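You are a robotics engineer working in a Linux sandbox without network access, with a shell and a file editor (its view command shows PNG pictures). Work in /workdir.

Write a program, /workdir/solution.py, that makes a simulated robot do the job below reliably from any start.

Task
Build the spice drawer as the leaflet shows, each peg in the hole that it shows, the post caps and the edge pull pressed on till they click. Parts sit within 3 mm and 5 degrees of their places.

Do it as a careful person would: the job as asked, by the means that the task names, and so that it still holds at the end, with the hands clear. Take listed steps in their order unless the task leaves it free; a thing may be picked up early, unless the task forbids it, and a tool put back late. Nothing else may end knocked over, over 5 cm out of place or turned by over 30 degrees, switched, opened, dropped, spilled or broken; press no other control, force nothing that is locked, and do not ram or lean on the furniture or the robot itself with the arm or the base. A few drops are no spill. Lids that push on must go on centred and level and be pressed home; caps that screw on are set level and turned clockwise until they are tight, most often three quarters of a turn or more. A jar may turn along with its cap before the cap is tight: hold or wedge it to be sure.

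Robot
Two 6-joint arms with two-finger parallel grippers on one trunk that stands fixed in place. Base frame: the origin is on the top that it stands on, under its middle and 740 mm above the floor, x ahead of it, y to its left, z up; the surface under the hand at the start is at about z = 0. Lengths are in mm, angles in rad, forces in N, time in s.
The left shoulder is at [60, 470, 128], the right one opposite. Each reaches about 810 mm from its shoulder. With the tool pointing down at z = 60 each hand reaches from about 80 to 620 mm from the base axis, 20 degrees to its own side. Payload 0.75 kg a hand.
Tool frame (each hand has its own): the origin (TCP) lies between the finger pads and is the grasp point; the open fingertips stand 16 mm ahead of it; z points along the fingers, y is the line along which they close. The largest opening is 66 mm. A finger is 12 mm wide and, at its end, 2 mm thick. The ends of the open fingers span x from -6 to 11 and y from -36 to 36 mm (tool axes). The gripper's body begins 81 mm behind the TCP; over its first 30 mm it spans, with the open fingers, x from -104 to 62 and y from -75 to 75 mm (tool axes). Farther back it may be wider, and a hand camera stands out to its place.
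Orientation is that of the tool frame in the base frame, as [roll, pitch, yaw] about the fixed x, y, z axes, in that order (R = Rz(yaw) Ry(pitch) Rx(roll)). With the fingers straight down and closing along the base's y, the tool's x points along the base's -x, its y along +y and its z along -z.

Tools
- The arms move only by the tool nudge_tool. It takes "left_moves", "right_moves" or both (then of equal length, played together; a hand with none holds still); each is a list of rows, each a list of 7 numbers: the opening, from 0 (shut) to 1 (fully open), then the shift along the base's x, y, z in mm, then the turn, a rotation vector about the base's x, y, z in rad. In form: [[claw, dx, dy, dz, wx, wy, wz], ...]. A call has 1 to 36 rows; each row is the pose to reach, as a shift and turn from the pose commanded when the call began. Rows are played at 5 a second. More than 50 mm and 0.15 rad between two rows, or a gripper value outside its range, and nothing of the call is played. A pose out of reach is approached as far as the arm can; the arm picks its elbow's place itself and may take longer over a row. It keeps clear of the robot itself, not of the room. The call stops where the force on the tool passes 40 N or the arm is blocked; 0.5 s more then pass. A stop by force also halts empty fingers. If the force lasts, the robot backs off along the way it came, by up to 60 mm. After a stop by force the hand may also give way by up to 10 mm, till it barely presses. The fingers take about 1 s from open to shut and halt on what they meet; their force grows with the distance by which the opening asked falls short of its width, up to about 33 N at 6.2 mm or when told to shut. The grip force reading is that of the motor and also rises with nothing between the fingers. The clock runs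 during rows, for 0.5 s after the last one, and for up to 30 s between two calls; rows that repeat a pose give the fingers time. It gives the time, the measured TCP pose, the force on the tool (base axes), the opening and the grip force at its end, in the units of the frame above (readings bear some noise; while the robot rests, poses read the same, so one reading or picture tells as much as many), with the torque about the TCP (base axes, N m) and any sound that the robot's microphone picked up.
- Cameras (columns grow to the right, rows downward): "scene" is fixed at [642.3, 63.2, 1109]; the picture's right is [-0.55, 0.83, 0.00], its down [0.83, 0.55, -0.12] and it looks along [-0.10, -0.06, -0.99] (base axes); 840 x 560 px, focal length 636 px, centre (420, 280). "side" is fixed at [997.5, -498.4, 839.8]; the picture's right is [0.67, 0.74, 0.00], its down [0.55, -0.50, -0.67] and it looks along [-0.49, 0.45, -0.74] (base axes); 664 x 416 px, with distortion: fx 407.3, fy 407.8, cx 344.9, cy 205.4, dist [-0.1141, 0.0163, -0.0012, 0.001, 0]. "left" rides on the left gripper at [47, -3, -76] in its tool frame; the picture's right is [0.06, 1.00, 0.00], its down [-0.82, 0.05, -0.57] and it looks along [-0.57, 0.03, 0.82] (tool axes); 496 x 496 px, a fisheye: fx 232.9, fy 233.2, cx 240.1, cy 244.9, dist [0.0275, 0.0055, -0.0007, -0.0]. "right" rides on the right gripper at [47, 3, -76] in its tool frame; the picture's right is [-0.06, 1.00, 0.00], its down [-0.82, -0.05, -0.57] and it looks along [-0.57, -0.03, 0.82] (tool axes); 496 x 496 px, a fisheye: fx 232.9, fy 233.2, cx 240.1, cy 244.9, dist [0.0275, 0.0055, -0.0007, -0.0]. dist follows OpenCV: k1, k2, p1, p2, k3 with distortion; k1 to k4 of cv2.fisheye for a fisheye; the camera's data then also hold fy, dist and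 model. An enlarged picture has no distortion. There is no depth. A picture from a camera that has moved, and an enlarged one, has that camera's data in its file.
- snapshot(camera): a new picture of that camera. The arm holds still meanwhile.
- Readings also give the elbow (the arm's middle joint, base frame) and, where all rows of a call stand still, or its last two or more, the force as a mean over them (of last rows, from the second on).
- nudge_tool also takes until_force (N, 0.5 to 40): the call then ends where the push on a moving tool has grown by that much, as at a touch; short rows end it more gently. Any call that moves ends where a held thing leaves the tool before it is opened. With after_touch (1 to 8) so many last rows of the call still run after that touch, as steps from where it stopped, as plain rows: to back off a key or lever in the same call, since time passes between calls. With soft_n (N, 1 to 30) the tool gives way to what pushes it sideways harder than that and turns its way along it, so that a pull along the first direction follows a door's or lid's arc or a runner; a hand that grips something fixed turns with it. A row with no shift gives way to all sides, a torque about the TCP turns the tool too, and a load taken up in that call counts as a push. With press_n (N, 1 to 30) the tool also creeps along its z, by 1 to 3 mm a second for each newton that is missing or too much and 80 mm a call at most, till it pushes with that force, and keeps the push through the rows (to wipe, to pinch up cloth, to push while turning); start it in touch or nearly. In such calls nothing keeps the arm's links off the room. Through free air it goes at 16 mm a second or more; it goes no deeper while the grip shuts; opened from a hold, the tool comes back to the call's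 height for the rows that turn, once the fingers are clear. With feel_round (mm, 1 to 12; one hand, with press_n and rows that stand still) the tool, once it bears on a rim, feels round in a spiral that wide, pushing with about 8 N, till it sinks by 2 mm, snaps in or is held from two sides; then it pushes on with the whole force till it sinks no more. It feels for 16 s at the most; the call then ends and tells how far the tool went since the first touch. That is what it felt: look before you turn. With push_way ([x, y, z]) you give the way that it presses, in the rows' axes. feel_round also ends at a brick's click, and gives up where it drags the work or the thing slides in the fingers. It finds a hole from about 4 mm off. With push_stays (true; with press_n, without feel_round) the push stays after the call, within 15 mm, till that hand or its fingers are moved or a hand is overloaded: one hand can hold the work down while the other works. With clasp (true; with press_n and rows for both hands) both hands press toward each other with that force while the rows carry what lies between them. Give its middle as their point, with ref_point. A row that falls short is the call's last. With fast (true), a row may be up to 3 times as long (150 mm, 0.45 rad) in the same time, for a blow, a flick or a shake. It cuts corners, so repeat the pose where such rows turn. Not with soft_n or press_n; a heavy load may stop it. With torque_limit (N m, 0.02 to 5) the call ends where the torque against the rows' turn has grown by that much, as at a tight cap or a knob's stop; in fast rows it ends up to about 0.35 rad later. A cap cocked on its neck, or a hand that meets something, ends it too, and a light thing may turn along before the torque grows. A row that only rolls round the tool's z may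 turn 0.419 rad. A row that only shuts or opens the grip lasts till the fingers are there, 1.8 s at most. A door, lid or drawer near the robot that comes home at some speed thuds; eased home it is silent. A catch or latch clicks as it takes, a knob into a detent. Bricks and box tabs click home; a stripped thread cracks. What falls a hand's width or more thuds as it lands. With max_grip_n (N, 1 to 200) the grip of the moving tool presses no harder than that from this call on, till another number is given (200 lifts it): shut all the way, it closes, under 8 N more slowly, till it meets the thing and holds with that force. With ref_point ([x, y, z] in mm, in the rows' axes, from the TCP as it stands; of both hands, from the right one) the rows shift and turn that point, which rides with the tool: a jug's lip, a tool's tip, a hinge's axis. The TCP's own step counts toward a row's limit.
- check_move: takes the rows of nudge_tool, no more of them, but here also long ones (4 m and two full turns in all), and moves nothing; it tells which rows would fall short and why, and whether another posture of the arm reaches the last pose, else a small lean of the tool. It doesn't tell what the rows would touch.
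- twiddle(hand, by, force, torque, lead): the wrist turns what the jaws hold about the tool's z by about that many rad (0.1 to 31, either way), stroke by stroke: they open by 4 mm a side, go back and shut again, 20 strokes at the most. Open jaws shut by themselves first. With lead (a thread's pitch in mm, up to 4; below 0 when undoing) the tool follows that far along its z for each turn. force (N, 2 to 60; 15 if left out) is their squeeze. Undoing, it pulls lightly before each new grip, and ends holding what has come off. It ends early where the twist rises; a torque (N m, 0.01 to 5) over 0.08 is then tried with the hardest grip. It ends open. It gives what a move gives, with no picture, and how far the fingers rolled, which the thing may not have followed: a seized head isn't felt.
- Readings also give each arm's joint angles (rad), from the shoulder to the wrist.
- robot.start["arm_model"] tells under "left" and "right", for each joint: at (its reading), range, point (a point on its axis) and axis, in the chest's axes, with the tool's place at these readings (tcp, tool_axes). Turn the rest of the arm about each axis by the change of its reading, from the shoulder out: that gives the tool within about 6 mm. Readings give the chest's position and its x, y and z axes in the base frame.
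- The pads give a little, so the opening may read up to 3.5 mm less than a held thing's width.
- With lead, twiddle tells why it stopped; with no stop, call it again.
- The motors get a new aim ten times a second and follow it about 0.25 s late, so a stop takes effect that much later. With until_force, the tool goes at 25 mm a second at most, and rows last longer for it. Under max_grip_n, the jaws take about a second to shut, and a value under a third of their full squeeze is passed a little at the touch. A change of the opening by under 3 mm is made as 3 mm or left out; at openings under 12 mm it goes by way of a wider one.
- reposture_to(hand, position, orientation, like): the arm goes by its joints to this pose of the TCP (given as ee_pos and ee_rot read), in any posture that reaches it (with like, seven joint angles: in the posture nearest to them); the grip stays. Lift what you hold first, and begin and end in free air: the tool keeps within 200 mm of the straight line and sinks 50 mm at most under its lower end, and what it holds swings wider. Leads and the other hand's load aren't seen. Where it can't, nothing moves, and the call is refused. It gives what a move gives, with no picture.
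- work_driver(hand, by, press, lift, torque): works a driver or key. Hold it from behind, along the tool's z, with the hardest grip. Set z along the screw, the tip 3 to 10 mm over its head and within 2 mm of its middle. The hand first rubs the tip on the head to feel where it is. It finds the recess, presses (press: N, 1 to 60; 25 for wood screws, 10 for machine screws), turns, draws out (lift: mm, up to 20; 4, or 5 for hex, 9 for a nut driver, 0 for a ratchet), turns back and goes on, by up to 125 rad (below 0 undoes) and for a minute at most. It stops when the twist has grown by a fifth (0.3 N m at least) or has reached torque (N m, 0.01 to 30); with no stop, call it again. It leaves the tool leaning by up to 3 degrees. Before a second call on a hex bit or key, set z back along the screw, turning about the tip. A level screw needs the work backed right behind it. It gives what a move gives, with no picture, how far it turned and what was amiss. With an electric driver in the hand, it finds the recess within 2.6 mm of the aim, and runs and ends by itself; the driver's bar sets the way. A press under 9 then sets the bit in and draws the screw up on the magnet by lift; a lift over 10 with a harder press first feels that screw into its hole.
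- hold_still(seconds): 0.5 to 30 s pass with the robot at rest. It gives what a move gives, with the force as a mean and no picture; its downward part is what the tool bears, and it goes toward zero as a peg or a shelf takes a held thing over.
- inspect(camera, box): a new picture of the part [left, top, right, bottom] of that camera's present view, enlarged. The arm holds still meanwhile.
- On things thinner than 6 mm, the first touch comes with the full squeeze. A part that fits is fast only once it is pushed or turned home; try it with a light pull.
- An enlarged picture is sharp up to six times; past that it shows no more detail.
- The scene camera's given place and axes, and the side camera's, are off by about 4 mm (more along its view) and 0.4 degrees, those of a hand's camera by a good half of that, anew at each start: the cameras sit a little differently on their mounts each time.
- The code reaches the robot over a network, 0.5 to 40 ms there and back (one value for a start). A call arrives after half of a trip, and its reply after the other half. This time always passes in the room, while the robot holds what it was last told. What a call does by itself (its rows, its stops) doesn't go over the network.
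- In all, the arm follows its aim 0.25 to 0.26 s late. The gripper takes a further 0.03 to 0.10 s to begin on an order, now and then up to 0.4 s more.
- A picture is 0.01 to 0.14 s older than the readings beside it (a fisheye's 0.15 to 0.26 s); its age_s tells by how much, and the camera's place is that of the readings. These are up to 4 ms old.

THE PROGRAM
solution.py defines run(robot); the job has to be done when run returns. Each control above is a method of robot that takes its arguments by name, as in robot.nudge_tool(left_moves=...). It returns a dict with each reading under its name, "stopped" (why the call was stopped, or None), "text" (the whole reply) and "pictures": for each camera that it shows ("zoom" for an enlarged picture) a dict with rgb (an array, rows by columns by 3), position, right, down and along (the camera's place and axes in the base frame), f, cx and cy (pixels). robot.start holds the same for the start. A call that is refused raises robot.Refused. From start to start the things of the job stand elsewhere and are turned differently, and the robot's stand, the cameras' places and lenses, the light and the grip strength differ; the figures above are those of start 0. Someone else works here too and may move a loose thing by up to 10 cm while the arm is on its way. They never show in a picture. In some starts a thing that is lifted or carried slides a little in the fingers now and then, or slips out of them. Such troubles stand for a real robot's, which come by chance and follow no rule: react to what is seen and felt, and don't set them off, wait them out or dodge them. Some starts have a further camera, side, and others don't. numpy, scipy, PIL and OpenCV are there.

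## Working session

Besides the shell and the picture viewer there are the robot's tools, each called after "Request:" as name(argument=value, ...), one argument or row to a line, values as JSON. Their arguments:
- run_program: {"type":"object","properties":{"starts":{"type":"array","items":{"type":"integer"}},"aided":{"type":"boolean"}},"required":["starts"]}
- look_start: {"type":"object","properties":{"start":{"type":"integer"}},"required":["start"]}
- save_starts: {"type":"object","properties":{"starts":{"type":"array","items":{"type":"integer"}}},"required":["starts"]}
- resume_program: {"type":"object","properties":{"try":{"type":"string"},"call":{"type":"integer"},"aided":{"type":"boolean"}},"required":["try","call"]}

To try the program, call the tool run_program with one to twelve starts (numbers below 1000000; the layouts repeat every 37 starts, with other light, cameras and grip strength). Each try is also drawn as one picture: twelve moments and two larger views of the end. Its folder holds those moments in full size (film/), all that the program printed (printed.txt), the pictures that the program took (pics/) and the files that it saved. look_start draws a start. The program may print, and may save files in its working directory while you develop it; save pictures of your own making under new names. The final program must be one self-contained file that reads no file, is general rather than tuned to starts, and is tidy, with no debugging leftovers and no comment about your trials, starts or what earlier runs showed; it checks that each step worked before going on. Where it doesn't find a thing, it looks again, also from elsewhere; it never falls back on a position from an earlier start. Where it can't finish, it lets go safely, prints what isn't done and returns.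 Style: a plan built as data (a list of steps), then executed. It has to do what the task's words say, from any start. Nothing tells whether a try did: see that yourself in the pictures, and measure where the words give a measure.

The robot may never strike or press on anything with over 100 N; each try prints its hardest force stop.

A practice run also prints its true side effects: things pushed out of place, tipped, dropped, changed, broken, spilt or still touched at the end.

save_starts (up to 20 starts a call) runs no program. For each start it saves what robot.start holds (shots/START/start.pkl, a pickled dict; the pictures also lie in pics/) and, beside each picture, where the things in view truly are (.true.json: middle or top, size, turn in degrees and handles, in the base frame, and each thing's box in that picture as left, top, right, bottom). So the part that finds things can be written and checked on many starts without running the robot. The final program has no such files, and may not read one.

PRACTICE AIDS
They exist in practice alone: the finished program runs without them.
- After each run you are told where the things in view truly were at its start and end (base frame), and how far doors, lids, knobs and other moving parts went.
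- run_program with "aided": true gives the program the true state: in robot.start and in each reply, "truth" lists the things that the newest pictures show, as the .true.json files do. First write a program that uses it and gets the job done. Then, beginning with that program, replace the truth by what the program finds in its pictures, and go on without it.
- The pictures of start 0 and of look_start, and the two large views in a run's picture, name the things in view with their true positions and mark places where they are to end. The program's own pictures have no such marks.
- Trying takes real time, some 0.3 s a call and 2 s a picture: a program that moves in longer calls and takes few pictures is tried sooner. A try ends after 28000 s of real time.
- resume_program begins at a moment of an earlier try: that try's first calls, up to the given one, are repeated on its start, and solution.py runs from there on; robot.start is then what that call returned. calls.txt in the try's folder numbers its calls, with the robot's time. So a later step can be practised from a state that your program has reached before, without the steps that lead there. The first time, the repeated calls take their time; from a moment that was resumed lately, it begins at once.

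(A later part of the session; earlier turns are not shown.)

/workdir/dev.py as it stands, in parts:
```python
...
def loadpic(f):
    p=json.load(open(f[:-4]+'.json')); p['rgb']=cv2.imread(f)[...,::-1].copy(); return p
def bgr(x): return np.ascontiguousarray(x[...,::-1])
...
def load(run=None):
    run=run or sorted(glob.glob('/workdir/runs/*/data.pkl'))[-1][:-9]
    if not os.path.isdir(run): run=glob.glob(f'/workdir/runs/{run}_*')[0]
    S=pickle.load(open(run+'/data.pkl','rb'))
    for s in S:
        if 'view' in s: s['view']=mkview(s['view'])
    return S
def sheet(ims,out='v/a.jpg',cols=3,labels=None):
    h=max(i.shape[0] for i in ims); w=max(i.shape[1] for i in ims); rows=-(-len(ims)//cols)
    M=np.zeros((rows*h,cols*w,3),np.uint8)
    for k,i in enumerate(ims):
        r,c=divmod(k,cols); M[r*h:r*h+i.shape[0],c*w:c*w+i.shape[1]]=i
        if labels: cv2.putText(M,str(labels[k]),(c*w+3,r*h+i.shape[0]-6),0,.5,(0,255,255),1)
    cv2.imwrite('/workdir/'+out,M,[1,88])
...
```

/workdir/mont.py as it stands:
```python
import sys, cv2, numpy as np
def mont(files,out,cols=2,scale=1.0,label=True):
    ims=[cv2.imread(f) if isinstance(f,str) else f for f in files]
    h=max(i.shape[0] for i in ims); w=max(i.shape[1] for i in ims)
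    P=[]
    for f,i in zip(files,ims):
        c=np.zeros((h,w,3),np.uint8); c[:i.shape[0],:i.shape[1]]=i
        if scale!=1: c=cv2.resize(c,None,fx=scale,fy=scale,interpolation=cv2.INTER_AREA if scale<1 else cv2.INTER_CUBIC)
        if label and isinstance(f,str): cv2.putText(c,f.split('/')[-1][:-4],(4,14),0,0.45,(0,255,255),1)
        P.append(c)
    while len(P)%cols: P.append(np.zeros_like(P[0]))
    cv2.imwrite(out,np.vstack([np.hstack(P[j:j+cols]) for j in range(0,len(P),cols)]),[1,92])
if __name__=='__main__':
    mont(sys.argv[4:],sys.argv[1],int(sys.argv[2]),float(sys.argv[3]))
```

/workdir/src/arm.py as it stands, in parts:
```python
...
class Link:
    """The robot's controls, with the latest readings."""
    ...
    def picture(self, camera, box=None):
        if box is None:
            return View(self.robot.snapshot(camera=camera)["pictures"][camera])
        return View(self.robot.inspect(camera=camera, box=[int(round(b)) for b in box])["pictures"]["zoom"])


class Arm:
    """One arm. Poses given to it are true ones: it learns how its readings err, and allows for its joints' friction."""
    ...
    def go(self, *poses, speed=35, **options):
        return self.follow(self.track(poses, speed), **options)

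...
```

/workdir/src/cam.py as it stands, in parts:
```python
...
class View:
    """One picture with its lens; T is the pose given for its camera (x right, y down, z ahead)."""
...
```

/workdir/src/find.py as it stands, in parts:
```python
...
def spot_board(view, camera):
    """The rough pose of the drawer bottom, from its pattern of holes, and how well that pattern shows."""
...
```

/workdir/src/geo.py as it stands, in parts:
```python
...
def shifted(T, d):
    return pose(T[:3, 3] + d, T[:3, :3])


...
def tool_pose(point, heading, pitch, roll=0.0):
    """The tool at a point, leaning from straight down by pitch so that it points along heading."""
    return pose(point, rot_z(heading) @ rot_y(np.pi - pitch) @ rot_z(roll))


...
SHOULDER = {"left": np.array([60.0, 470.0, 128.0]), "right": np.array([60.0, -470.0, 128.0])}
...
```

View /workdir/v/a.jpg

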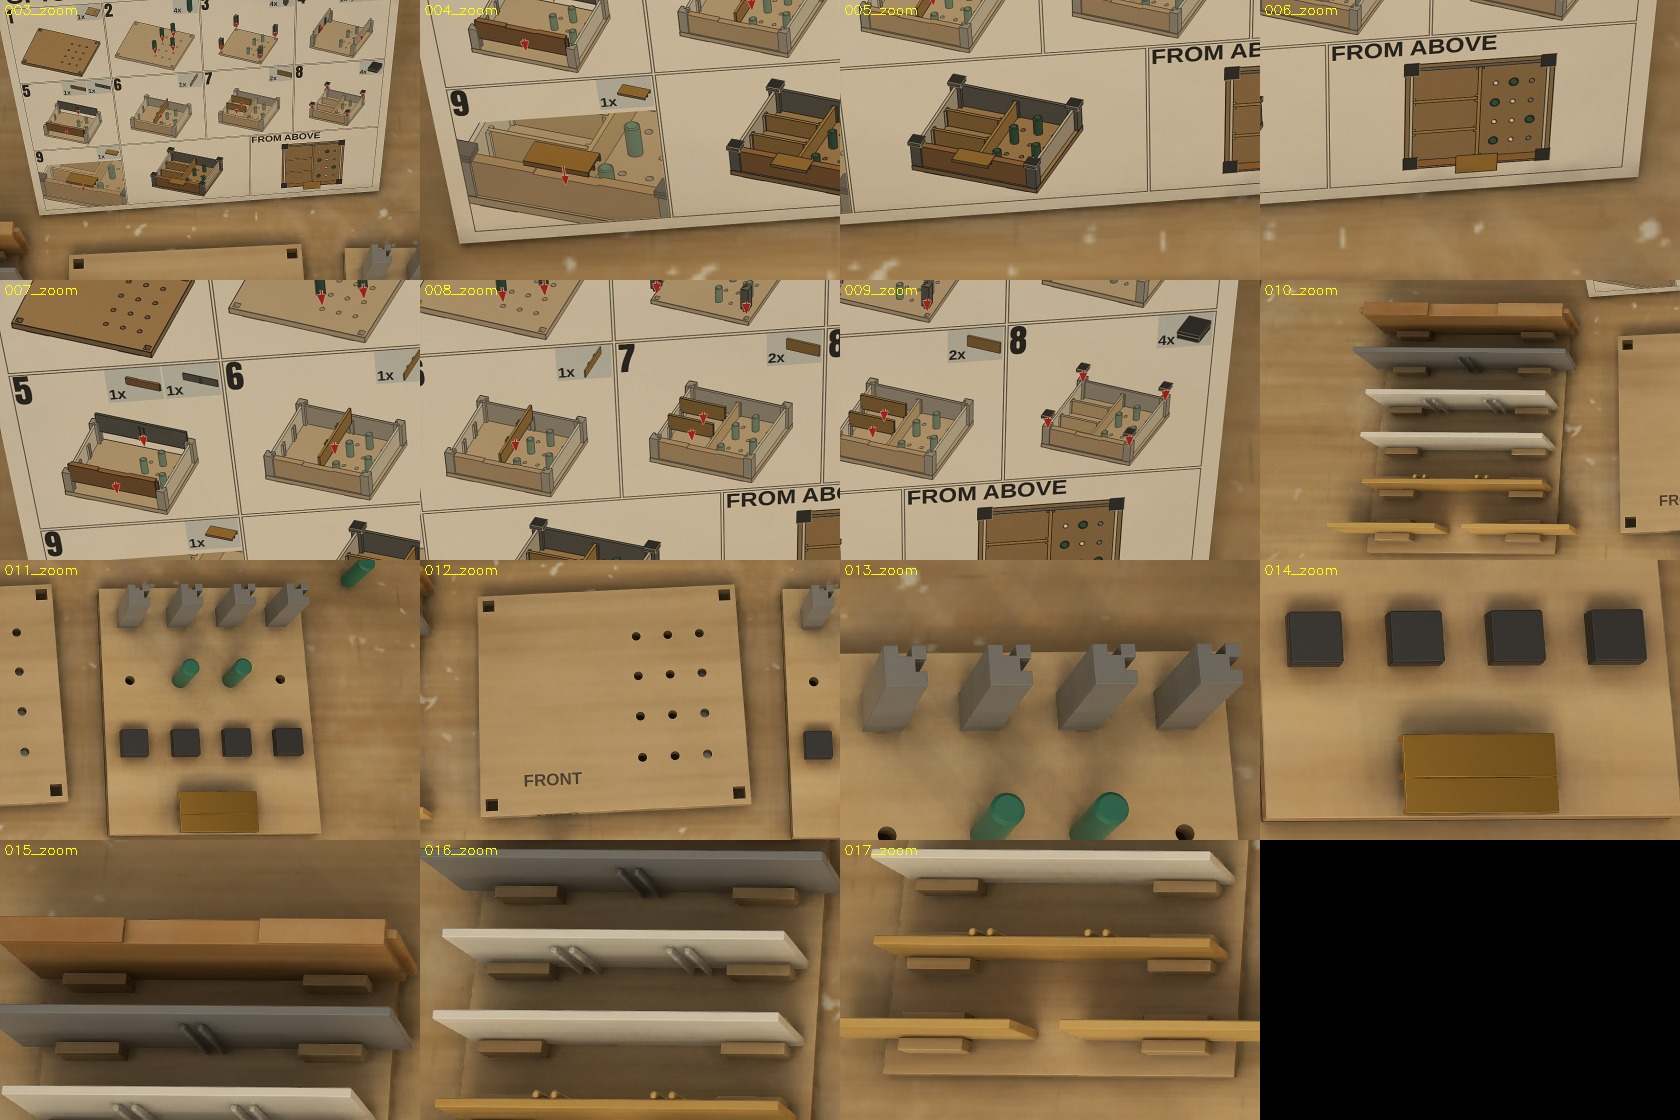

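```bash
cd /workdir && df -h . | tail -1 && du -sh runs shots && cat > exp/s1.py <<'EOF'
def run(robot):
    L=Link(robot); A={h:Arm(L,h) for h in SHOULDER}
    for h,g in (('left',1),('right',-1)):
        a=A[h]; T=a.tool; U=shifted(T,[0,0,max(0,290-T[2,3])])
        a.go(U,tool_pose((300,g*500,320),g*.1,.1))
    v=L.picture('scene')
    for i in range(4):
        for j in range(4): L.picture('scene',[v.width*j/4,v.height*i/4,v.width*(j+1)/4,v.height*(i+1)/4])
    L.picture('left'); L.picture('right')
EOF
./b.sh src/geo.py src/cam.py src/shapes.py src/fit.py src/find.py src/arm.py exp/s1.py; cat > /tmp/a.py <<'EOF'
from dev import *
for s in range(37):
    p=json.load(open(f'shots/{s}/pics/000_scene.json')); n=len(json.load(open(f'shots/{s}/pics/000_scene.true.json'))['things'])
    im=cv2.imread(f'shots/{s}/pics/000_scene.png')
    print(s,n,np.round(p['position']).astype(int),int(np.degrees(np.arctan2(p['right'][1],p['right'][0]))),int(p['f']),im.shape[:2],'dist' in p,end=' | ')
EOF
./py /tmp/a.py
```

```text
/dev/vda        252G  2.1G   80G   3% /
499M	runs
197M	shots
0 16 [ 642   63 1109] 123 636 (560, 840) False | 1 16 [ 810  -56 1140] 80 740 (560, 840) False | 2 16 [ 851 -180 1014] 61 610 (560, 840) False | 3 16 [ 738 -322 1054] 34 493 (560, 840) False | 4 16 [ 829  -82 1065] 73 645 (560, 840) False | 5 16 [ 765    8 1124] 90 727 (560, 840) False | 6 16 [ 888   32 1057] 95 732 (560, 840) False | 7 16 [ 874 -146 1095] 73 694 (560, 840) False | 8 16 [ 744  -14 1101] 100 699 (560, 840) False | 9 16 [ 765 -185 1079] 60 566 (560, 840) False | 10 16 [ 774   12 1077] 93 731 (560, 840) False | 11 16 [ 885 -131 1327] 94 728 (560, 840) False | 12 16 [ 868  -67 1052] 79 742 (560, 840) False | 13 16 [ 690 -140 1463] 50 718 (560, 840) False | 14 16 [ 623  -58 1089] 55 499 (560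, 840) False | 15 16 [ 845 -136 1383] 78 769 (560, 840) False | 16 16 [ 895   21 1016] 101 701 (560, 840) False | 17 16 [ 746   80 1114] 107 719 (560, 840) False | 18 16 [ 818  -99 1071] 75 693 (560, 840) False | 19 16 [ 654 -136 1086] 56 508 (560, 840) False | 20 16 [ 760  -67 1152] 87 751 (560, 840) False | 21 16 [ 684  -52 1064] 88 712 (560, 840) False | 22 16 [ 723  -50 1132] 92 769 (560, 840) False | 23 16 [ 921  -87 1435] 77 769 (560, 840) False | 24 16 [ 736  -36 1110] 94 748 (560, 840) False | 25 16 [ 733   38 1117] 109 726 (560, 840) False | 26 16 [ 647  -75 1116] 68 597 (560, 840) False | 27 16 [ 836 -182 1106] 60 621 (560, 840) False | 28 16 [ 903 -275 1377] 58 769 (560, 840) False | 29 16 [ 744 -294 1114] 39 520 (560, 840) False | 30 16 [ 806  137 1244] 91 615 (560, 840) False | 31 16 [ 744 -156 1104] 67 606 (560, 840) False | 32 16 [ 829   62 1095] 104 711 (560, 840) False | 33 16 [ 816  -86 1065] 76 656 (560, 840) False | 34 16 [ 692 -165 1073] 58 513 (560, 840) False | 35 16 [ 740   10 1059] 67 572 (560, 840) False | 36 16 [ 660   90 1112] 131 609 (560, 840) False | 
```

Request:
run_program(
  starts=[0,1,3,4,8,13,20,21,23,29,35,36],
)

```text
start 0: the program ran to its end; ended at 7 s after 21 calls; force stops 0; side effects: none; picture: runs/018_start0/film.png
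truly, at the start (base frame, mm): drawer bottom middle [489.0, -21.0, 11.0], turned 89.0 degrees; corner post middle [401.0, 197.0, 52.0], turned 91.0 degrees; corner post middle [401.0, 251.0, 52.0], turned 91.0 degrees; corner post middle [401.0, 305.0, 52.0], turned 91.0 degrees; corner post middle [400.0, 359.0, 52.0], turned 91.0 degrees; jar peg middle [304.0, 250.0, 34.0], turned 107.0 degrees; jar peg middle [471.0, 251.0, 41.0], turned 90.0 degrees; jar peg middle [471.0, 305.0, 41.0], turned 90.0 degrees; jar peg middle [619.0, 429.0, 34.0], turned -92.0 degrees; short divider middle [625.0, -410.0, 36.0], turned 90.0 degrees; short divider middle [625.0, -260.0, 36.0], turned 90.0 degrees; long divider middle [572.0, -335.0, 36.0], turned 90.0 degrees; plain side panel middle [525.0, -335.0, 44.0], turned 90.0 degrees; ribbed side panel middle [477.0, -335.0, 44.0], turned 90.0 degrees; back panel middle [427.0, -335.0, 44.0], turned 90.0 degrees; oak front panel middle [372.0, -335.0, 44.0], turned 90.0 degrees
truly, at the end (base frame, mm): drawer bottom middle [489.0, -21.0, 11.0], turned 89.0 degrees; corner post middle [401.0, 197.0, 52.0], turned 91.0 degrees; corner post middle [401.0, 251.0, 52.0], turned 91.0 degrees; corner post middle [401.0, 305.0, 52.0], turned 91.0 degrees; corner post middle [400.0, 359.0, 52.0], turned 91.0 degrees; jar peg middle [304.0, 250.0, 34.0], turned 107.0 degrees; jar peg middle [471.0, 251.0, 41.0], turned 90.0 degrees; jar peg middle [471.0, 305.0, 41.0], turned 90.0 degrees; jar peg middle [619.0, 429.0, 34.0], turned -92.0 degrees; short divider middle [625.0, -410.0, 36.0], turned 90.0 degrees; short divider middle [625.0, -260.0, 36.0], turned 90.0 degrees; long divider middle [572.0, -335.0, 36.0], turned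 90.0 degrees; plain side panel middle [525.0, -335.0, 44.0], turned 90.0 degrees; ribbed side panel middle [477.0, -335.0, 44.0], turned 90.0 degrees; back panel middle [427.0, -335.0, 44.0], turned 90.0 degrees; oak front panel middle [372.0, -335.0, 44.0], turned 90.0 degrees

start 1: the program ran to its end; ended at 7 s after 21 calls; force stops 0; side effects: none; picture: runs/018_start1/film.png
truly, at the start (base frame, mm): drawer bottom middle [512.0, -37.0, 11.0], turned 93.0 degrees; corner post middle [410.0, 194.0, 52.0], turned 90.0 degrees; corner post middle [410.0, 248.0, 52.0], turned 90.0 degrees; corner post middle [410.0, 302.0, 52.0], turned 90.0 degrees; corner post middle [410.0, 356.0, 52.0], turned 90.0 degrees; jar peg middle [499.0, 483.0, 34.0], turned -45.0 degrees; jar peg middle [480.0, 248.0, 41.0], turned 90.0 degrees; jar peg middle [480.0, 302.0, 41.0], turned 90.0 degrees; jar peg middle [583.0, 140.0, 34.0], turned -102.0 degrees; short divider middle [625.0, -410.0, 36.0], turned 90.0 degrees; short divider middle [625.0, -260.0, 36.0], turned 90.0 degrees; long divider middle [572.0, -335.0, 36.0], turned 90.0 degrees; plain side panel middle [525.0, -335.0, 44.0], turned 90.0 degrees; ribbed side panel middle [478.0, -335.0, 44.0], turned 90.0 degrees; back panel middle [428.0, -335.0, 44.0], turned 90.0 degrees; oak front panel middle [287.0, -360.0, 11.0], turned -97.0 degrees
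truly, at the end (base frame, mm): drawer bottom middle [512.0, -37.0, 11.0], turned 93.0 degrees; corner post middle [410.0, 194.0, 52.0], turned 90.0 degrees; corner post middle [410.0, 248.0, 52.0], turned 90.0 degrees; corner post middle [410.0, 302.0, 52.0], turned 90.0 degrees; corner post middle [410.0, 356.0, 52.0], turned 90.0 degrees; jar peg middle [499.0, 483.0, 34.0], turned -45.0 degrees; jar peg middle [480.0, 248.0, 41.0], turned 90.0 degrees; jar peg middle [480.0, 302.0, 41.0], turned 90.0 degrees; jar peg middle [583.0, 140.0, 34.0], turned -102.0 degrees; short divider middle [625.0, -410.0, 36.0], turned 90.0 degrees; short divider middle [625.0, -260.0, 36.0], turned 90.0 degrees; long divider middle [572.0, -335.0, 36.0], turned 90.0 degrees; plain side panel middle [525.0, -335.0, 44.0], turned 90.0 degrees; ribbed side panel middle [478.0, -335.0, 44.0], turned 90.0 degrees; back panel middle [428.0, -335.0, 44.0], turned 90.0 degrees; oak front panel middle [287.0, -360.0, 11.0], turned -97.0 degrees

start 3: the program ran to its end; ended at 8 s after 21 calls; force stops 0; side effects: none; picture: runs/018_start3/film.png
truly, at the start (base frame, mm): drawer bottom middle [503.0, 19.0, 11.0], turned 91.0 degrees; corner post middle [407.0, 249.0, 52.0], turned 90.0 degrees; corner post middle [407.0, 303.0, 52.0], turned 90.0 degrees; corner post middle [407.0, 357.0, 52.0], turned 90.0 degrees; corner post middle [407.0, 411.0, 52.0], turned 90.0 degrees; jar peg middle [483.0, 205.0, 34.0], turned 113.0 degrees; jar peg middle [477.0, 303.0, 41.0], turned 90.0 degrees; jar peg middle [477.0, 357.0, 41.0], turned 90.0 degrees; jar peg middle [670.0, 172.0, 34.0], turned 148.0 degrees; short divider middle [625.0, -360.0, 36.0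], turned 90.0 degrees; short divider middle [625.0, -210.0, 36.0], turned 90.0 degrees; long divider middle [572.0, -285.0, 36.0], turned 90.0 degrees; plain side panel middle [525.0, -285.0, 44.0], turned 90.0 degrees; ribbed side panel middle [477.0, -285.0, 44.0], turned 90.0 degrees; back panel middle [427.0, -285.0, 44.0], turned 90.0 degrees; oak front panel middle [292.0, -322.0, 11.0], turned -98.0 degrees
truly, at the end (base frame, mm): drawer bottom middle [503.0, 19.0, 11.0], turned 91.0 degrees; corner post middle [407.0, 249.0, 52.0], turned 90.0 degrees; corner post middle [407.0, 303.0, 52.0], turned 90.0 degrees; corner post middle [407.0, 357.0, 52.0], turned 90.0 degrees; corner post middle [407.0, 411.0, 52.0], turned 90.0 degrees; jar peg middle [483.0, 205.0, 34.0], turned 113.0 degrees; jar peg middle [477.0, 303.0, 41.0], turned 90.0 degrees; jar peg middle [477.0, 357.0, 41.0], turned 90.0 degrees; jar peg middle [670.0, 172.0, 34.0], turned 148.0 degrees; short divider middle [625.0, -360.0, 36.0], turned 90.0 degrees; short divider middle [625.0, -210.0, 36.0], turned 90.0 degrees; long divider middle [572.0, -285.0, 36.0], turned 90.0 degrees; plain side panel middle [525.0, -285.0, 44.0], turned 90.0 degrees; ribbed side panel middle [477.0, -285.0, 44.0], turned 90.0 degrees; back panel middle [427.0, -285.0, 44.0], turned 90.0 degrees; oak front panel middle [292.0, -322.0, 11.0], turned -98.0 degrees

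start 4: the program ran to its end; ended at 7 s after 21 calls; force stops 0; side effects: none; picture: runs/018_start4/film.png
truly, at the start (base frame, mm): drawer bottom middle [530.0, -11.0, 11.0], turned 82.0 degrees; corner post middle [410.0, 194.0, 52.0], turned 90.0 degrees; corner post middle [410.0, 248.0, 52.0], turned 90.0 degrees; corner post middle [410.0, 302.0, 52.0], turned 90.0 degrees; corner post middle [410.0, 356.0, 52.0], turned 90.0 degrees; jar peg middle [671.0, 181.0, 34.0], turned -162.0 degrees; jar peg middle [480.0, 248.0, 41.0], turned 90.0 degrees; jar peg middle [480.0, 302.0, 41.0], turned 90.0 degrees; jar peg middle [549.0, 436.0, 34.0], turned -15.0 degrees; short divider middle [625.0, -410.0, 36.0], turned 90.0 degrees; short divider middle [625.0, -260.0, 36.0], turned 90.0 degrees; long divider middle [572.0, -335.0, 36.0], turned 90.0 degrees; plain side panel middle [525.0, -335.0, 44.0], turned 90.0 degrees; ribbed side panel middle [477.0, -335.0, 44.0], turned 90.0 degrees; back panel middle [427.0, -335.0, 44.0], turned 90.0 degrees; oak front panel middle [289.0, -324.0, 41.0], turned 161.0 degrees
truly, at the end (base frame, mm): drawer bottom middle [530.0, -11.0, 11.0], turned 82.0 degrees; corner post middle [410.0, 194.0, 52.0], turned 90.0 degrees; corner post middle [410.0, 248.0, 52.0], turned 90.0 degrees; corner post middle [410.0, 302.0, 52.0], turned 90.0 degrees; corner post middle [410.0, 356.0, 52.0], turned 90.0 degrees; jar peg middle [671.0, 181.0, 34.0], turned -162.0 degrees; jar peg middle [480.0, 248.0, 41.0], turned 90.0 degrees; jar peg middle [480.0, 302.0, 41.0], turned 90.0 degrees; jar peg middle [549.0, 436.0, 34.0], turned -15.0 degrees; short divider middle [625.0, -410.0, 36.0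], turned 90.0 degrees; short divider middle [625.0, -260.0, 36.0], turned 90.0 degrees; long divider middle [572.0, -335.0, 36.0], turned 90.0 degrees; plain side panel middle [525.0, -335.0, 44.0], turned 90.0 degrees; ribbed side panel middle [477.0, -335.0, 44.0], turned 90.0 degrees; back panel middle [427.0, -335.0, 44.0], turned 90.0 degrees; oak front panel middle [289.0, -324.0, 41.0], turned 161.0 degrees

start 8: the program ran to its end; ended at 7 s after 21 calls; force stops 0; side effects: none; picture: runs/018_start8/film.png
truly, at the start (base frame, mm): drawer bottom middle [487.0, -64.0, 11.0], turned 93.0 degrees; corner post middle [410.0, 144.0, 52.0], turned 90.0 degrees; corner post middle [410.0, 198.0, 52.0], turned 90.0 degrees; corner post middle [410.0, 252.0, 52.0], turned 90.0 degrees; corner post middle [410.0, 306.0, 52.0], turned 90.0 degrees; jar peg middle [658.0, 51.0, 34.0], turned 169.0 degrees; jar peg middle [480.0, 198.0, 41.0], turned 90.0 degrees; jar peg middle [480.0, 252.0, 41.0], turned 90.0 degrees; jar peg middle [378.0, 376.0, 34.0], turned 160.0 degrees; short divider middle [625.0, -460.0, 36.0], turned 90.0 degrees; short divider middle [625.0, -310.0, 36.0], turned 90.0 degrees; long divider middle [572.0, -385.0, 36.0], turned 90.0 degrees; plain side panel middle [525.0, -385.0, 44.0], turned 90.0 degrees; ribbed side panel middle [477.0, -385.0, 44.0], turned 90.0 degrees; back panel middle [427.0, -385.0, 44.0], turned 90.0 degrees; oak front panel middle [307.0, -447.0, 41.0], turned -137.0 degrees
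truly, at the end (base frame, mm): drawer bottom middle [487.0, -64.0, 11.0], turned 93.0 degrees; corner post middle [410.0, 144.0, 52.0], turned 90.0 degrees; corner post middle [410.0, 198.0, 52.0], turned 90.0 degrees; corner post middle [410.0, 252.0, 52.0], turned 90.0 degrees; corner post middle [410.0, 306.0, 52.0], turned 90.0 degrees; jar peg middle [658.0, 51.0, 34.0], turned 169.0 degrees; jar peg middle [480.0, 198.0, 41.0], turned 90.0 degrees; jar peg middle [480.0, 252.0, 41.0], turned 90.0 degrees; jar peg middle [378.0, 376.0, 34.0], turned 160.0 degrees; short divider middle [625.0, -460.0, 36.0], turned 90.0 degrees; short divider middle [625.0, -310.0, 36.0], turned 90.0 degrees; long divider middle [572.0, -385.0, 36.0], turned 90.0 degrees; plain side panel middle [525.0, -385.0, 44.0], turned 90.0 degrees; ribbed side panel middle [477.0, -385.0, 44.0], turned 90.0 degrees; back panel middle [427.0, -385.0, 44.0], turned 90.0 degrees; oak front panel middle [307.0, -447.0, 41.0], turned -137.0 degrees

start 13: the program ran to its end; ended at 4 s after 21 calls; force stops 0; side effects: none; picture: runs/018_start13/film.png
truly, at the start (base frame, mm): drawer bottom middle [481.0, -38.0, 11.0], turned 88.0 degrees; corner post middle [410.0, 194.0, 52.0], turned 90.0 degrees; corner post middle [410.0, 248.0, 52.0], turned 90.0 degrees; corner post middle [410.0, 302.0, 52.0], turned 90.0 degrees; corner post middle [410.0, 356.0, 52.0], turned 90.0 degrees; jar peg middle [509.0, 443.0, 34.0], turned 10.0 degrees; jar peg middle [480.0, 248.0, 41.0], turned 90.0 degrees; jar peg middle [480.0, 302.0, 41.0], turned 90.0 degrees; jar peg middle [224.0, 252.0, 34.0], turned -85.0 degrees; short divider middle [625.0, -410.0, 36.0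], turned 90.0 degrees; short divider middle [625.0, -260.0, 36.0], turned 90.0 degrees; long divider middle [572.0, -335.0, 36.0], turned 90.0 degrees; plain side panel middle [525.0, -335.0, 44.0], turned 90.0 degrees; ribbed side panel middle [477.0, -335.0, 44.0], turned 90.0 degrees; back panel middle [427.0, -335.0, 44.0], turned 90.0 degrees; oak front panel middle [287.0, -327.0, 41.0], turned 166.0 degrees
truly, at the end (base frame, mm): drawer bottom middle [481.0, -38.0, 11.0], turned 88.0 degrees; corner post middle [410.0, 194.0, 52.0], turned 90.0 degrees; corner post middle [410.0, 248.0, 52.0], turned 90.0 degrees; corner post middle [410.0, 302.0, 52.0], turned 90.0 degrees; corner post middle [410.0, 356.0, 52.0], turned 90.0 degrees; jar peg middle [509.0, 443.0, 34.0], turned 10.0 degrees; jar peg middle [480.0, 248.0, 41.0], turned 90.0 degrees; jar peg middle [480.0, 302.0, 41.0], turned 90.0 degrees; jar peg middle [224.0, 252.0, 34.0], turned -85.0 degrees; short divider middle [625.0, -410.0, 36.0], turned 90.0 degrees; short divider middle [625.0, -260.0, 36.0], turned 90.0 degrees; long divider middle [572.0, -335.0, 36.0], turned 90.0 degrees; plain side panel middle [525.0, -335.0, 44.0], turned 90.0 degrees; ribbed side panel middle [477.0, -335.0, 44.0], turned 90.0 degrees; back panel middle [427.0, -335.0, 44.0], turned 90.0 degrees; oak front panel middle [287.0, -327.0, 41.0], turned 166.0 degrees

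start 20: the program ran to its end; ended at 8 s after 21 calls; force stops 0; side effects: none; picture: runs/018_start20/film.png
truly, at the start (base frame, mm): drawer bottom middle [532.0, -59.0, 11.0], turned 81.0 degrees; corner post middle [410.0, 144.0, 52.0], turned 90.0 degrees; corner post middle [410.0, 198.0, 52.0], turned 90.0 degrees; corner post middle [410.0, 252.0, 52.0], turned 90.0 degrees; corner post middle [410.0, 306.0, 52.0], turned 90.0 degrees; jar peg middle [528.0, 427.0, 34.0], turned -108.0 degrees; jar peg middle [480.0, 198.0, 41.0], turned 90.0 degrees; jar peg middle [480.0, 252.0, 41.0], turned 90.0 degrees; jar peg middle [338.0, 241.0, 34.0], turned -131.0 degrees; short divider middle [625.0, -460.0, 36.0], turned 90.0 degrees; short divider middle [625.0, -310.0, 36.0], turned 90.0 degrees; long divider middle [572.0, -385.0, 36.0], turned 90.0 degrees; plain side panel middle [525.0, -385.0, 44.0], turned 90.0 degrees; ribbed side panel middle [477.0, -385.0, 44.0], turned 90.0 degrees; back panel middle [427.0, -385.0, 44.0], turned 90.0 degrees; oak front panel middle [211.0, -445.0, 35.0], turned 112.0 degrees
truly, at the end (base frame, mm): drawer bottom middle [532.0, -59.0, 11.0], turned 81.0 degrees; corner post middle [410.0, 144.0, 52.0], turned 90.0 degrees; corner post middle [410.0, 198.0, 52.0], turned 90.0 degrees; corner post middle [410.0, 252.0, 52.0], turned 90.0 degrees; corner post middle [410.0, 306.0, 52.0], turned 90.0 degrees; jar peg middle [528.0, 427.0, 34.0], turned -108.0 degrees; jar peg middle [480.0, 198.0, 41.0], turned 90.0 degrees; jar peg middle [480.0, 252.0, 41.0], turned 90.0 degrees; jar peg middle [338.0, 241.0, 34.0], turned -131.0 degrees; short divider middle [625.0, -460.0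, 36.0], turned 90.0 degrees; short divider middle [625.0, -310.0, 36.0], turned 90.0 degrees; long divider middle [572.0, -385.0, 36.0], turned 90.0 degrees; plain side panel middle [525.0, -385.0, 44.0], turned 90.0 degrees; ribbed side panel middle [477.0, -385.0, 44.0], turned 90.0 degrees; back panel middle [427.0, -385.0, 44.0], turned 90.0 degrees; oak front panel middle [211.0, -445.0, 35.0], turned 112.0 degrees

start 21: the program ran to its end; ended at 7 s after 21 calls; force stops 0; side effects: none; picture: runs/018_start21/film.png
truly, at the start (base frame, mm): drawer bottom middle [453.0, -67.0, 11.0], turned 84.0 degrees; corner post middle [350.0, 155.0, 52.0], turned 89.0 degrees; corner post middle [350.0, 209.0, 52.0], turned 89.0 degrees; corner post middle [351.0, 263.0, 52.0], turned 89.0 degrees; corner post middle [352.0, 317.0, 52.0], turned 89.0 degrees; jar peg middle [617.0, 71.0, 34.0], turned 175.0 degrees; jar peg middle [420.0, 207.0, 41.0], turned 89.0 degrees; jar peg middle [421.0, 261.0, 41.0], turned 89.0 degrees; jar peg middle [175.0, 171.0, 34.0], turned 133.0 degrees; short divider middle [575.0, -460.0, 36.0], turned 90.0 degrees; short divider middle [575.0, -310.0, 36.0], turned 90.0 degrees; long divider middle [522.0, -385.0, 36.0], turned 90.0 degrees; plain side panel middle [475.0, -385.0, 44.0], turned 90.0 degrees; ribbed side panel middle [427.0, -385.0, 44.0], turned 90.0 degrees; back panel middle [377.0, -385.0, 44.0], turned 90.0 degrees; oak front panel middle [322.0, -385.0, 44.0], turned 90.0 degrees
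truly, at the end (base frame, mm): drawer bottom middle [453.0, -67.0, 11.0], turned 84.0 degrees; corner post middle [350.0, 155.0, 52.0], turned 89.0 degrees; corner post middle [350.0, 209.0, 52.0], turned 89.0 degrees; corner post middle [351.0, 263.0, 52.0], turned 89.0 degrees; corner post middle [352.0, 317.0, 52.0], turned 89.0 degrees; jar peg middle [617.0, 71.0, 34.0], turned 175.0 degrees; jar peg middle [420.0, 207.0, 41.0], turned 89.0 degrees; jar peg middle [421.0, 261.0, 41.0], turned 89.0 degrees; jar peg middle [175.0, 171.0, 34.0], turned 133.0 degrees; short divider middle [575.0, -460.0, 36.0], turned 90.0 degrees; short divider middle [575.0, -310.0, 36.0], turned 90.0 degrees; long divider middle [522.0, -385.0, 36.0], turned 90.0 degrees; plain side panel middle [475.0, -385.0, 44.0], turned 90.0 degrees; ribbed side panel middle [427.0, -385.0, 44.0], turned 90.0 degrees; back panel middle [377.0, -385.0, 44.0], turned 90.0 degrees; oak front panel middle [322.0, -385.0, 44.0], turned 90.0 degrees

start 23: the program ran to its end; ended at 7 s after 21 calls; force stops 0; side effects: none; picture: runs/018_start23/film.png
truly, at the start (base frame, mm): drawer bottom middle [477.0, -12.0, 11.0], turned 94.0 degrees; corner post middle [405.0, 199.0, 52.0], turned 90.0 degrees; corner post middle [406.0, 253.0, 52.0], turned 90.0 degrees; corner post middle [406.0, 307.0, 52.0], turned 90.0 degrees; corner post middle [407.0, 361.0, 52.0], turned 90.0 degrees; jar peg middle [585.0, 490.0, 34.0], turned -168.0 degrees; jar peg middle [476.0, 252.0, 41.0], turned 89.0 degrees; jar peg middle [476.0, 306.0, 41.0], turned 89.0 degrees; jar peg middle [636.0, 23.0, 34.0], turned 56.0 degrees; short divider middle [625.0, -410.0, 36.0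], turned 90.0 degrees; short divider middle [625.0, -260.0, 36.0], turned 90.0 degrees; long divider middle [572.0, -335.0, 36.0], turned 90.0 degrees; plain side panel middle [525.0, -335.0, 44.0], turned 90.0 degrees; ribbed side panel middle [477.0, -335.0, 44.0], turned 90.0 degrees; back panel middle [427.0, -335.0, 44.0], turned 90.0 degrees; oak front panel middle [250.0, -367.0, 35.0], turned -58.0 degrees
truly, at the end (base frame, mm): drawer bottom middle [477.0, -12.0, 11.0], turned 94.0 degrees; corner post middle [405.0, 199.0, 52.0], turned 90.0 degrees; corner post middle [406.0, 253.0, 52.0], turned 90.0 degrees; corner post middle [406.0, 307.0, 52.0], turned 90.0 degrees; corner post middle [407.0, 361.0, 52.0], turned 90.0 degrees; jar peg middle [585.0, 490.0, 34.0], turned -168.0 degrees; jar peg middle [476.0, 252.0, 41.0], turned 89.0 degrees; jar peg middle [476.0, 306.0, 41.0], turned 89.0 degrees; jar peg middle [636.0, 23.0, 34.0], turned 56.0 degrees; short divider middle [625.0, -410.0, 36.0], turned 90.0 degrees; short divider middle [625.0, -260.0, 36.0], turned 90.0 degrees; long divider middle [572.0, -335.0, 36.0], turned 90.0 degrees; plain side panel middle [525.0, -335.0, 44.0], turned 90.0 degrees; ribbed side panel middle [477.0, -335.0, 44.0], turned 90.0 degrees; back panel middle [427.0, -335.0, 44.0], turned 90.0 degrees; oak front panel middle [250.0, -367.0, 35.0], turned -58.0 degrees

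start 29: the program ran to its end; ended at 7 s after 21 calls; force stops 0; side effects: none; picture: runs/018_start29/film.png
truly, at the start (base frame, mm): drawer bottom middle [478.0, -14.0, 11.0], turned 83.0 degrees; corner post middle [410.0, 194.0, 52.0], turned 90.0 degrees; corner post middle [410.0, 248.0, 52.0], turned 90.0 degrees; corner post middle [410.0, 302.0, 52.0], turned 90.0 degrees; corner post middle [410.0, 356.0, 52.0], turned 90.0 degrees; jar peg middle [196.0, 386.0, 34.0], turned -107.0 degrees; jar peg middle [480.0, 248.0, 41.0], turned 90.0 degrees; jar peg middle [480.0, 302.0, 41.0], turned 90.0 degrees; jar peg middle [683.0, 280.0, 34.0], turned -59.0 degrees; short divider middle [625.0, -410.0, 36.0], turned 90.0 degrees; short divider middle [625.0, -260.0, 36.0], turned 90.0 degrees; long divider middle [572.0, -335.0, 36.0], turned 90.0 degrees; plain side panel middle [525.0, -335.0, 44.0], turned 90.0 degrees; ribbed side panel middle [477.0, -335.0, 44.0], turned 90.0 degrees; back panel middle [427.0, -335.0, 44.0], turned 90.0 degrees; oak front panel middle [372.0, -335.0, 44.0], turned 90.0 degrees
truly, at the end (base frame, mm): drawer bottom middle [478.0, -14.0, 11.0], turned 83.0 degrees; corner post middle [410.0, 194.0, 52.0], turned 90.0 degrees; corner post middle [410.0, 248.0, 52.0], turned 90.0 degrees; corner post middle [410.0, 302.0, 52.0], turned 90.0 degrees; corner post middle [410.0, 356.0, 52.0], turned 90.0 degrees; jar peg middle [196.0, 386.0, 34.0], turned -107.0 degrees; jar peg middle [480.0, 248.0, 41.0], turned 90.0 degrees; jar peg middle [480.0, 302.0, 41.0], turned 90.0 degrees; jar peg middle [683.0, 280.0, 34.0], turned -59.0 degrees; short divider middle [625.0, -410.0,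 36.0], turned 90.0 degrees; short divider middle [625.0, -260.0, 36.0], turned 90.0 degrees; long divider middle [572.0, -335.0, 36.0], turned 90.0 degrees; plain side panel middle [525.0, -335.0, 44.0], turned 90.0 degrees; ribbed side panel middle [477.0, -335.0, 44.0], turned 90.0 degrees; back panel middle [427.0, -335.0, 44.0], turned 90.0 degrees; oak front panel middle [372.0, -335.0, 44.0], turned 90.0 degrees

start 35: the program ran to its end; ended at 8 s after 21 calls; force stops 0; side effects: none; picture: runs/018_start35/film.png
truly, at the start (base frame, mm): drawer bottom middle [491.0, 61.0, 11.0], turned 89.0 degrees; corner post middle [410.0, 294.0, 52.0], turned 90.0 degrees; corner post middle [410.0, 348.0, 52.0], turned 90.0 degrees; corner post middle [410.0, 402.0, 52.0], turned 90.0 degrees; corner post middle [410.0, 456.0, 52.0], turned 90.0 degrees; jar peg middle [530.0, 233.0, 34.0], turned -4.0 degrees; jar peg middle [480.0, 348.0, 41.0], turned 90.0 degrees; jar peg middle [480.0, 402.0, 41.0], turned 90.0 degrees; jar peg middle [686.0, 367.0, 34.0], turned 14.0 degrees; short divider middle [625.0, -310.0, 36.0], turned 90.0 degrees; short divider middle [625.0, -160.0, 36.0], turned 90.0 degrees; long divider middle [572.0, -235.0, 36.0], turned 90.0 degrees; plain side panel middle [525.0, -235.0, 44.0], turned 90.0 degrees; ribbed side panel middle [478.0, -235.0, 44.0], turned 90.0 degrees; back panel middle [428.0, -235.0, 44.0], turned 90.0 degrees; oak front panel middle [284.0, -280.0, 41.0], turned 30.0 degrees
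truly, at the end (base frame, mm): drawer bottom middle [491.0, 61.0, 11.0], turned 89.0 degrees; corner post middle [410.0, 294.0, 52.0], turned 90.0 degrees; corner post middle [410.0, 348.0, 52.0], turned 90.0 degrees; corner post middle [410.0, 402.0, 52.0], turned 90.0 degrees; corner post middle [410.0, 456.0, 52.0], turned 90.0 degrees; jar peg middle [530.0, 233.0, 34.0], turned -4.0 degrees; jar peg middle [480.0, 348.0, 41.0], turned 90.0 degrees; jar peg middle [480.0, 402.0, 41.0], turned 90.0 degrees; jar peg middle [686.0, 367.0, 34.0], turned 14.0 degrees; short divider middle [625.0, -310.0, 36.0], turned 90.0 degrees; short divider middle [625.0, -160.0, 36.0], turned 90.0 degrees; long divider middle [572.0, -235.0, 36.0], turned 90.0 degrees; plain side panel middle [525.0, -235.0, 44.0], turned 90.0 degrees; ribbed side panel middle [478.0, -235.0, 44.0], turned 90.0 degrees; back panel middle [428.0, -235.0, 44.0], turned 90.0 degrees; oak front panel middle [284.0, -280.0, 41.0], turned 30.0 degrees

start 36: the program ran to its end; ended at 7 s after 21 calls; force stops 0; side effects: none; picture: runs/018_start36/film.png
truly, at the start (base frame, mm): drawer bottom middle [496.0, -40.0, 11.0], turned 92.0 degrees; corner post middle [403.0, 191.0, 52.0], turned 91.0 degrees; corner post middle [402.0, 245.0, 52.0], turned 91.0 degrees; corner post middle [401.0, 299.0, 52.0], turned 91.0 degrees; corner post middle [400.0, 353.0, 52.0], turned 91.0 degrees; jar peg middle [413.0, 433.0, 34.0], turned -109.0 degrees; jar peg middle [472.0, 245.0, 41.0], turned 91.0 degrees; jar peg middle [471.0, 299.0, 41.0], turned 91.0 degrees; jar peg middle [664.0, 98.0, 34.0], turned 159.0 degrees; short divider middle [625.0, -410.0, 36.0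], turned 90.0 degrees; short divider middle [625.0, -260.0, 36.0], turned 90.0 degrees; long divider middle [572.0, -335.0, 36.0], turned 90.0 degrees; plain side panel middle [525.0, -335.0, 44.0], turned 90.0 degrees; ribbed side panel middle [477.0, -335.0, 44.0], turned 90.0 degrees; back panel middle [427.0, -335.0, 44.0], turned 90.0 degrees; oak front panel middle [291.0, -389.0, 40.0], turned -127.0 degrees
truly, at the end (base frame, mm): drawer bottom middle [496.0, -40.0, 11.0], turned 92.0 degrees; corner post middle [403.0, 191.0, 52.0], turned 91.0 degrees; corner post middle [402.0, 245.0, 52.0], turned 91.0 degrees; corner post middle [401.0, 299.0, 52.0], turned 91.0 degrees; corner post middle [400.0, 353.0, 52.0], turned 91.0 degrees; jar peg middle [413.0, 433.0, 34.0], turned -109.0 degrees; jar peg middle [472.0, 245.0, 41.0], turned 91.0 degrees; jar peg middle [471.0, 299.0, 41.0], turned 91.0 degrees; jar peg middle [664.0, 98.0, 34.0], turned 159.0 degrees; short divider middle [625.0, -410.0, 36.0], turned 90.0 degrees; short divider middle [625.0, -260.0, 36.0], turned 90.0 degrees; long divider middle [572.0, -335.0, 36.0], turned 90.0 degrees; plain side panel middle [525.0, -335.0, 44.0], turned 90.0 degrees; ribbed side panel middle [477.0, -335.0, 44.0], turned 90.0 degrees; back panel middle [427.0, -335.0, 44.0], turned 90.0 degrees; oak front panel middle [291.0, -389.0, 40.0], turned -127.0 degrees
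```

```bash
cd /workdir && cat >> dev.py <<'EOF'
SURVEY=[0,1,3,4,8,13,20,21,23,29,35,36]
class Fake:
    """Scene pictures of a survey run; enlargements are cut from its tiles."""
    def __init__(s,start,run='018'):
        d=f'/workdir/runs/{run}_start{start}/pics/'; s.p=loadpic(sorted(glob.glob(d+'*_scene.png'))[-1])
        t=[cv2.imread(f)[...,::-1] for f in sorted(glob.glob(d+'*_zoom.png'))]
        s.big=np.vstack([np.hstack(t[4*i:4*i+4]) for i in range(4)]); s.k=s.big.shape[1]/s.p['rgb'].shape[1]
        s.hands={h:loadpic(sorted(glob.glob(d+f'*_{h}.png'))[-1]) for h in ('left','right')}
    def picture(s,camera,box=None):
        if camera!='scene': return View(s.hands[camera])
        if box is None: return View(s.p)
        l,t,r,b=[int(round(x)) for x in box]; h,w=s.p['rgb'].shape[:2]; z=w/(r-l); m=s.k/z
        M=np.array([[m,0,l*s.k+.5*m-.5],[0,m,t*s.k+.5*m-.5]])
        src=cv2.GaussianBlur(s.big,(0,0),.4*m) if m>1.2 else s.big
        rgb=cv2.warpAffine(src,M,(w,h),flags=cv2.INTER_CUBIC|cv2.WARP_INVERSE_MAP)
        return View(dict(s.p,rgb=rgb,f=s.p['f']*z,cx=(s.p['cx']-l)*z,cy=(s.p['cy']-t)*z))
EOF
cat > /tmp/a.py <<'EOF'
from dev import *
ims=[]
for s in SURVEY:
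    F=Fake(s); v=F.picture('scene'); B,_=spot_board(v,v.T)
    ims.append(cv2.resize(bgr(v.rgb),None,fx=.62,fy=.62,interpolation=cv2.INTER_AREA))
sheet(ims,labels=SURVEY,cols=3); print(F.big.shape, {k:v for k,v in json.load(open('runs/018_start0/pics/007_zoom.json')).items()})
EOF
./py /tmp/a.py
```

```text
(2240, 3360, 3) {'position': [642.3, 63.2, 1109.0], 'right': [-0.5521, 0.8337, 0.0], 'down': [0.8281, 0.5484, -0.116], 'along': [-0.0967, -0.0641, -0.9932], 'f': 2545.2, 'cx': 0.0, 'cy': 1120.0, 'age_s': 0.067}
```

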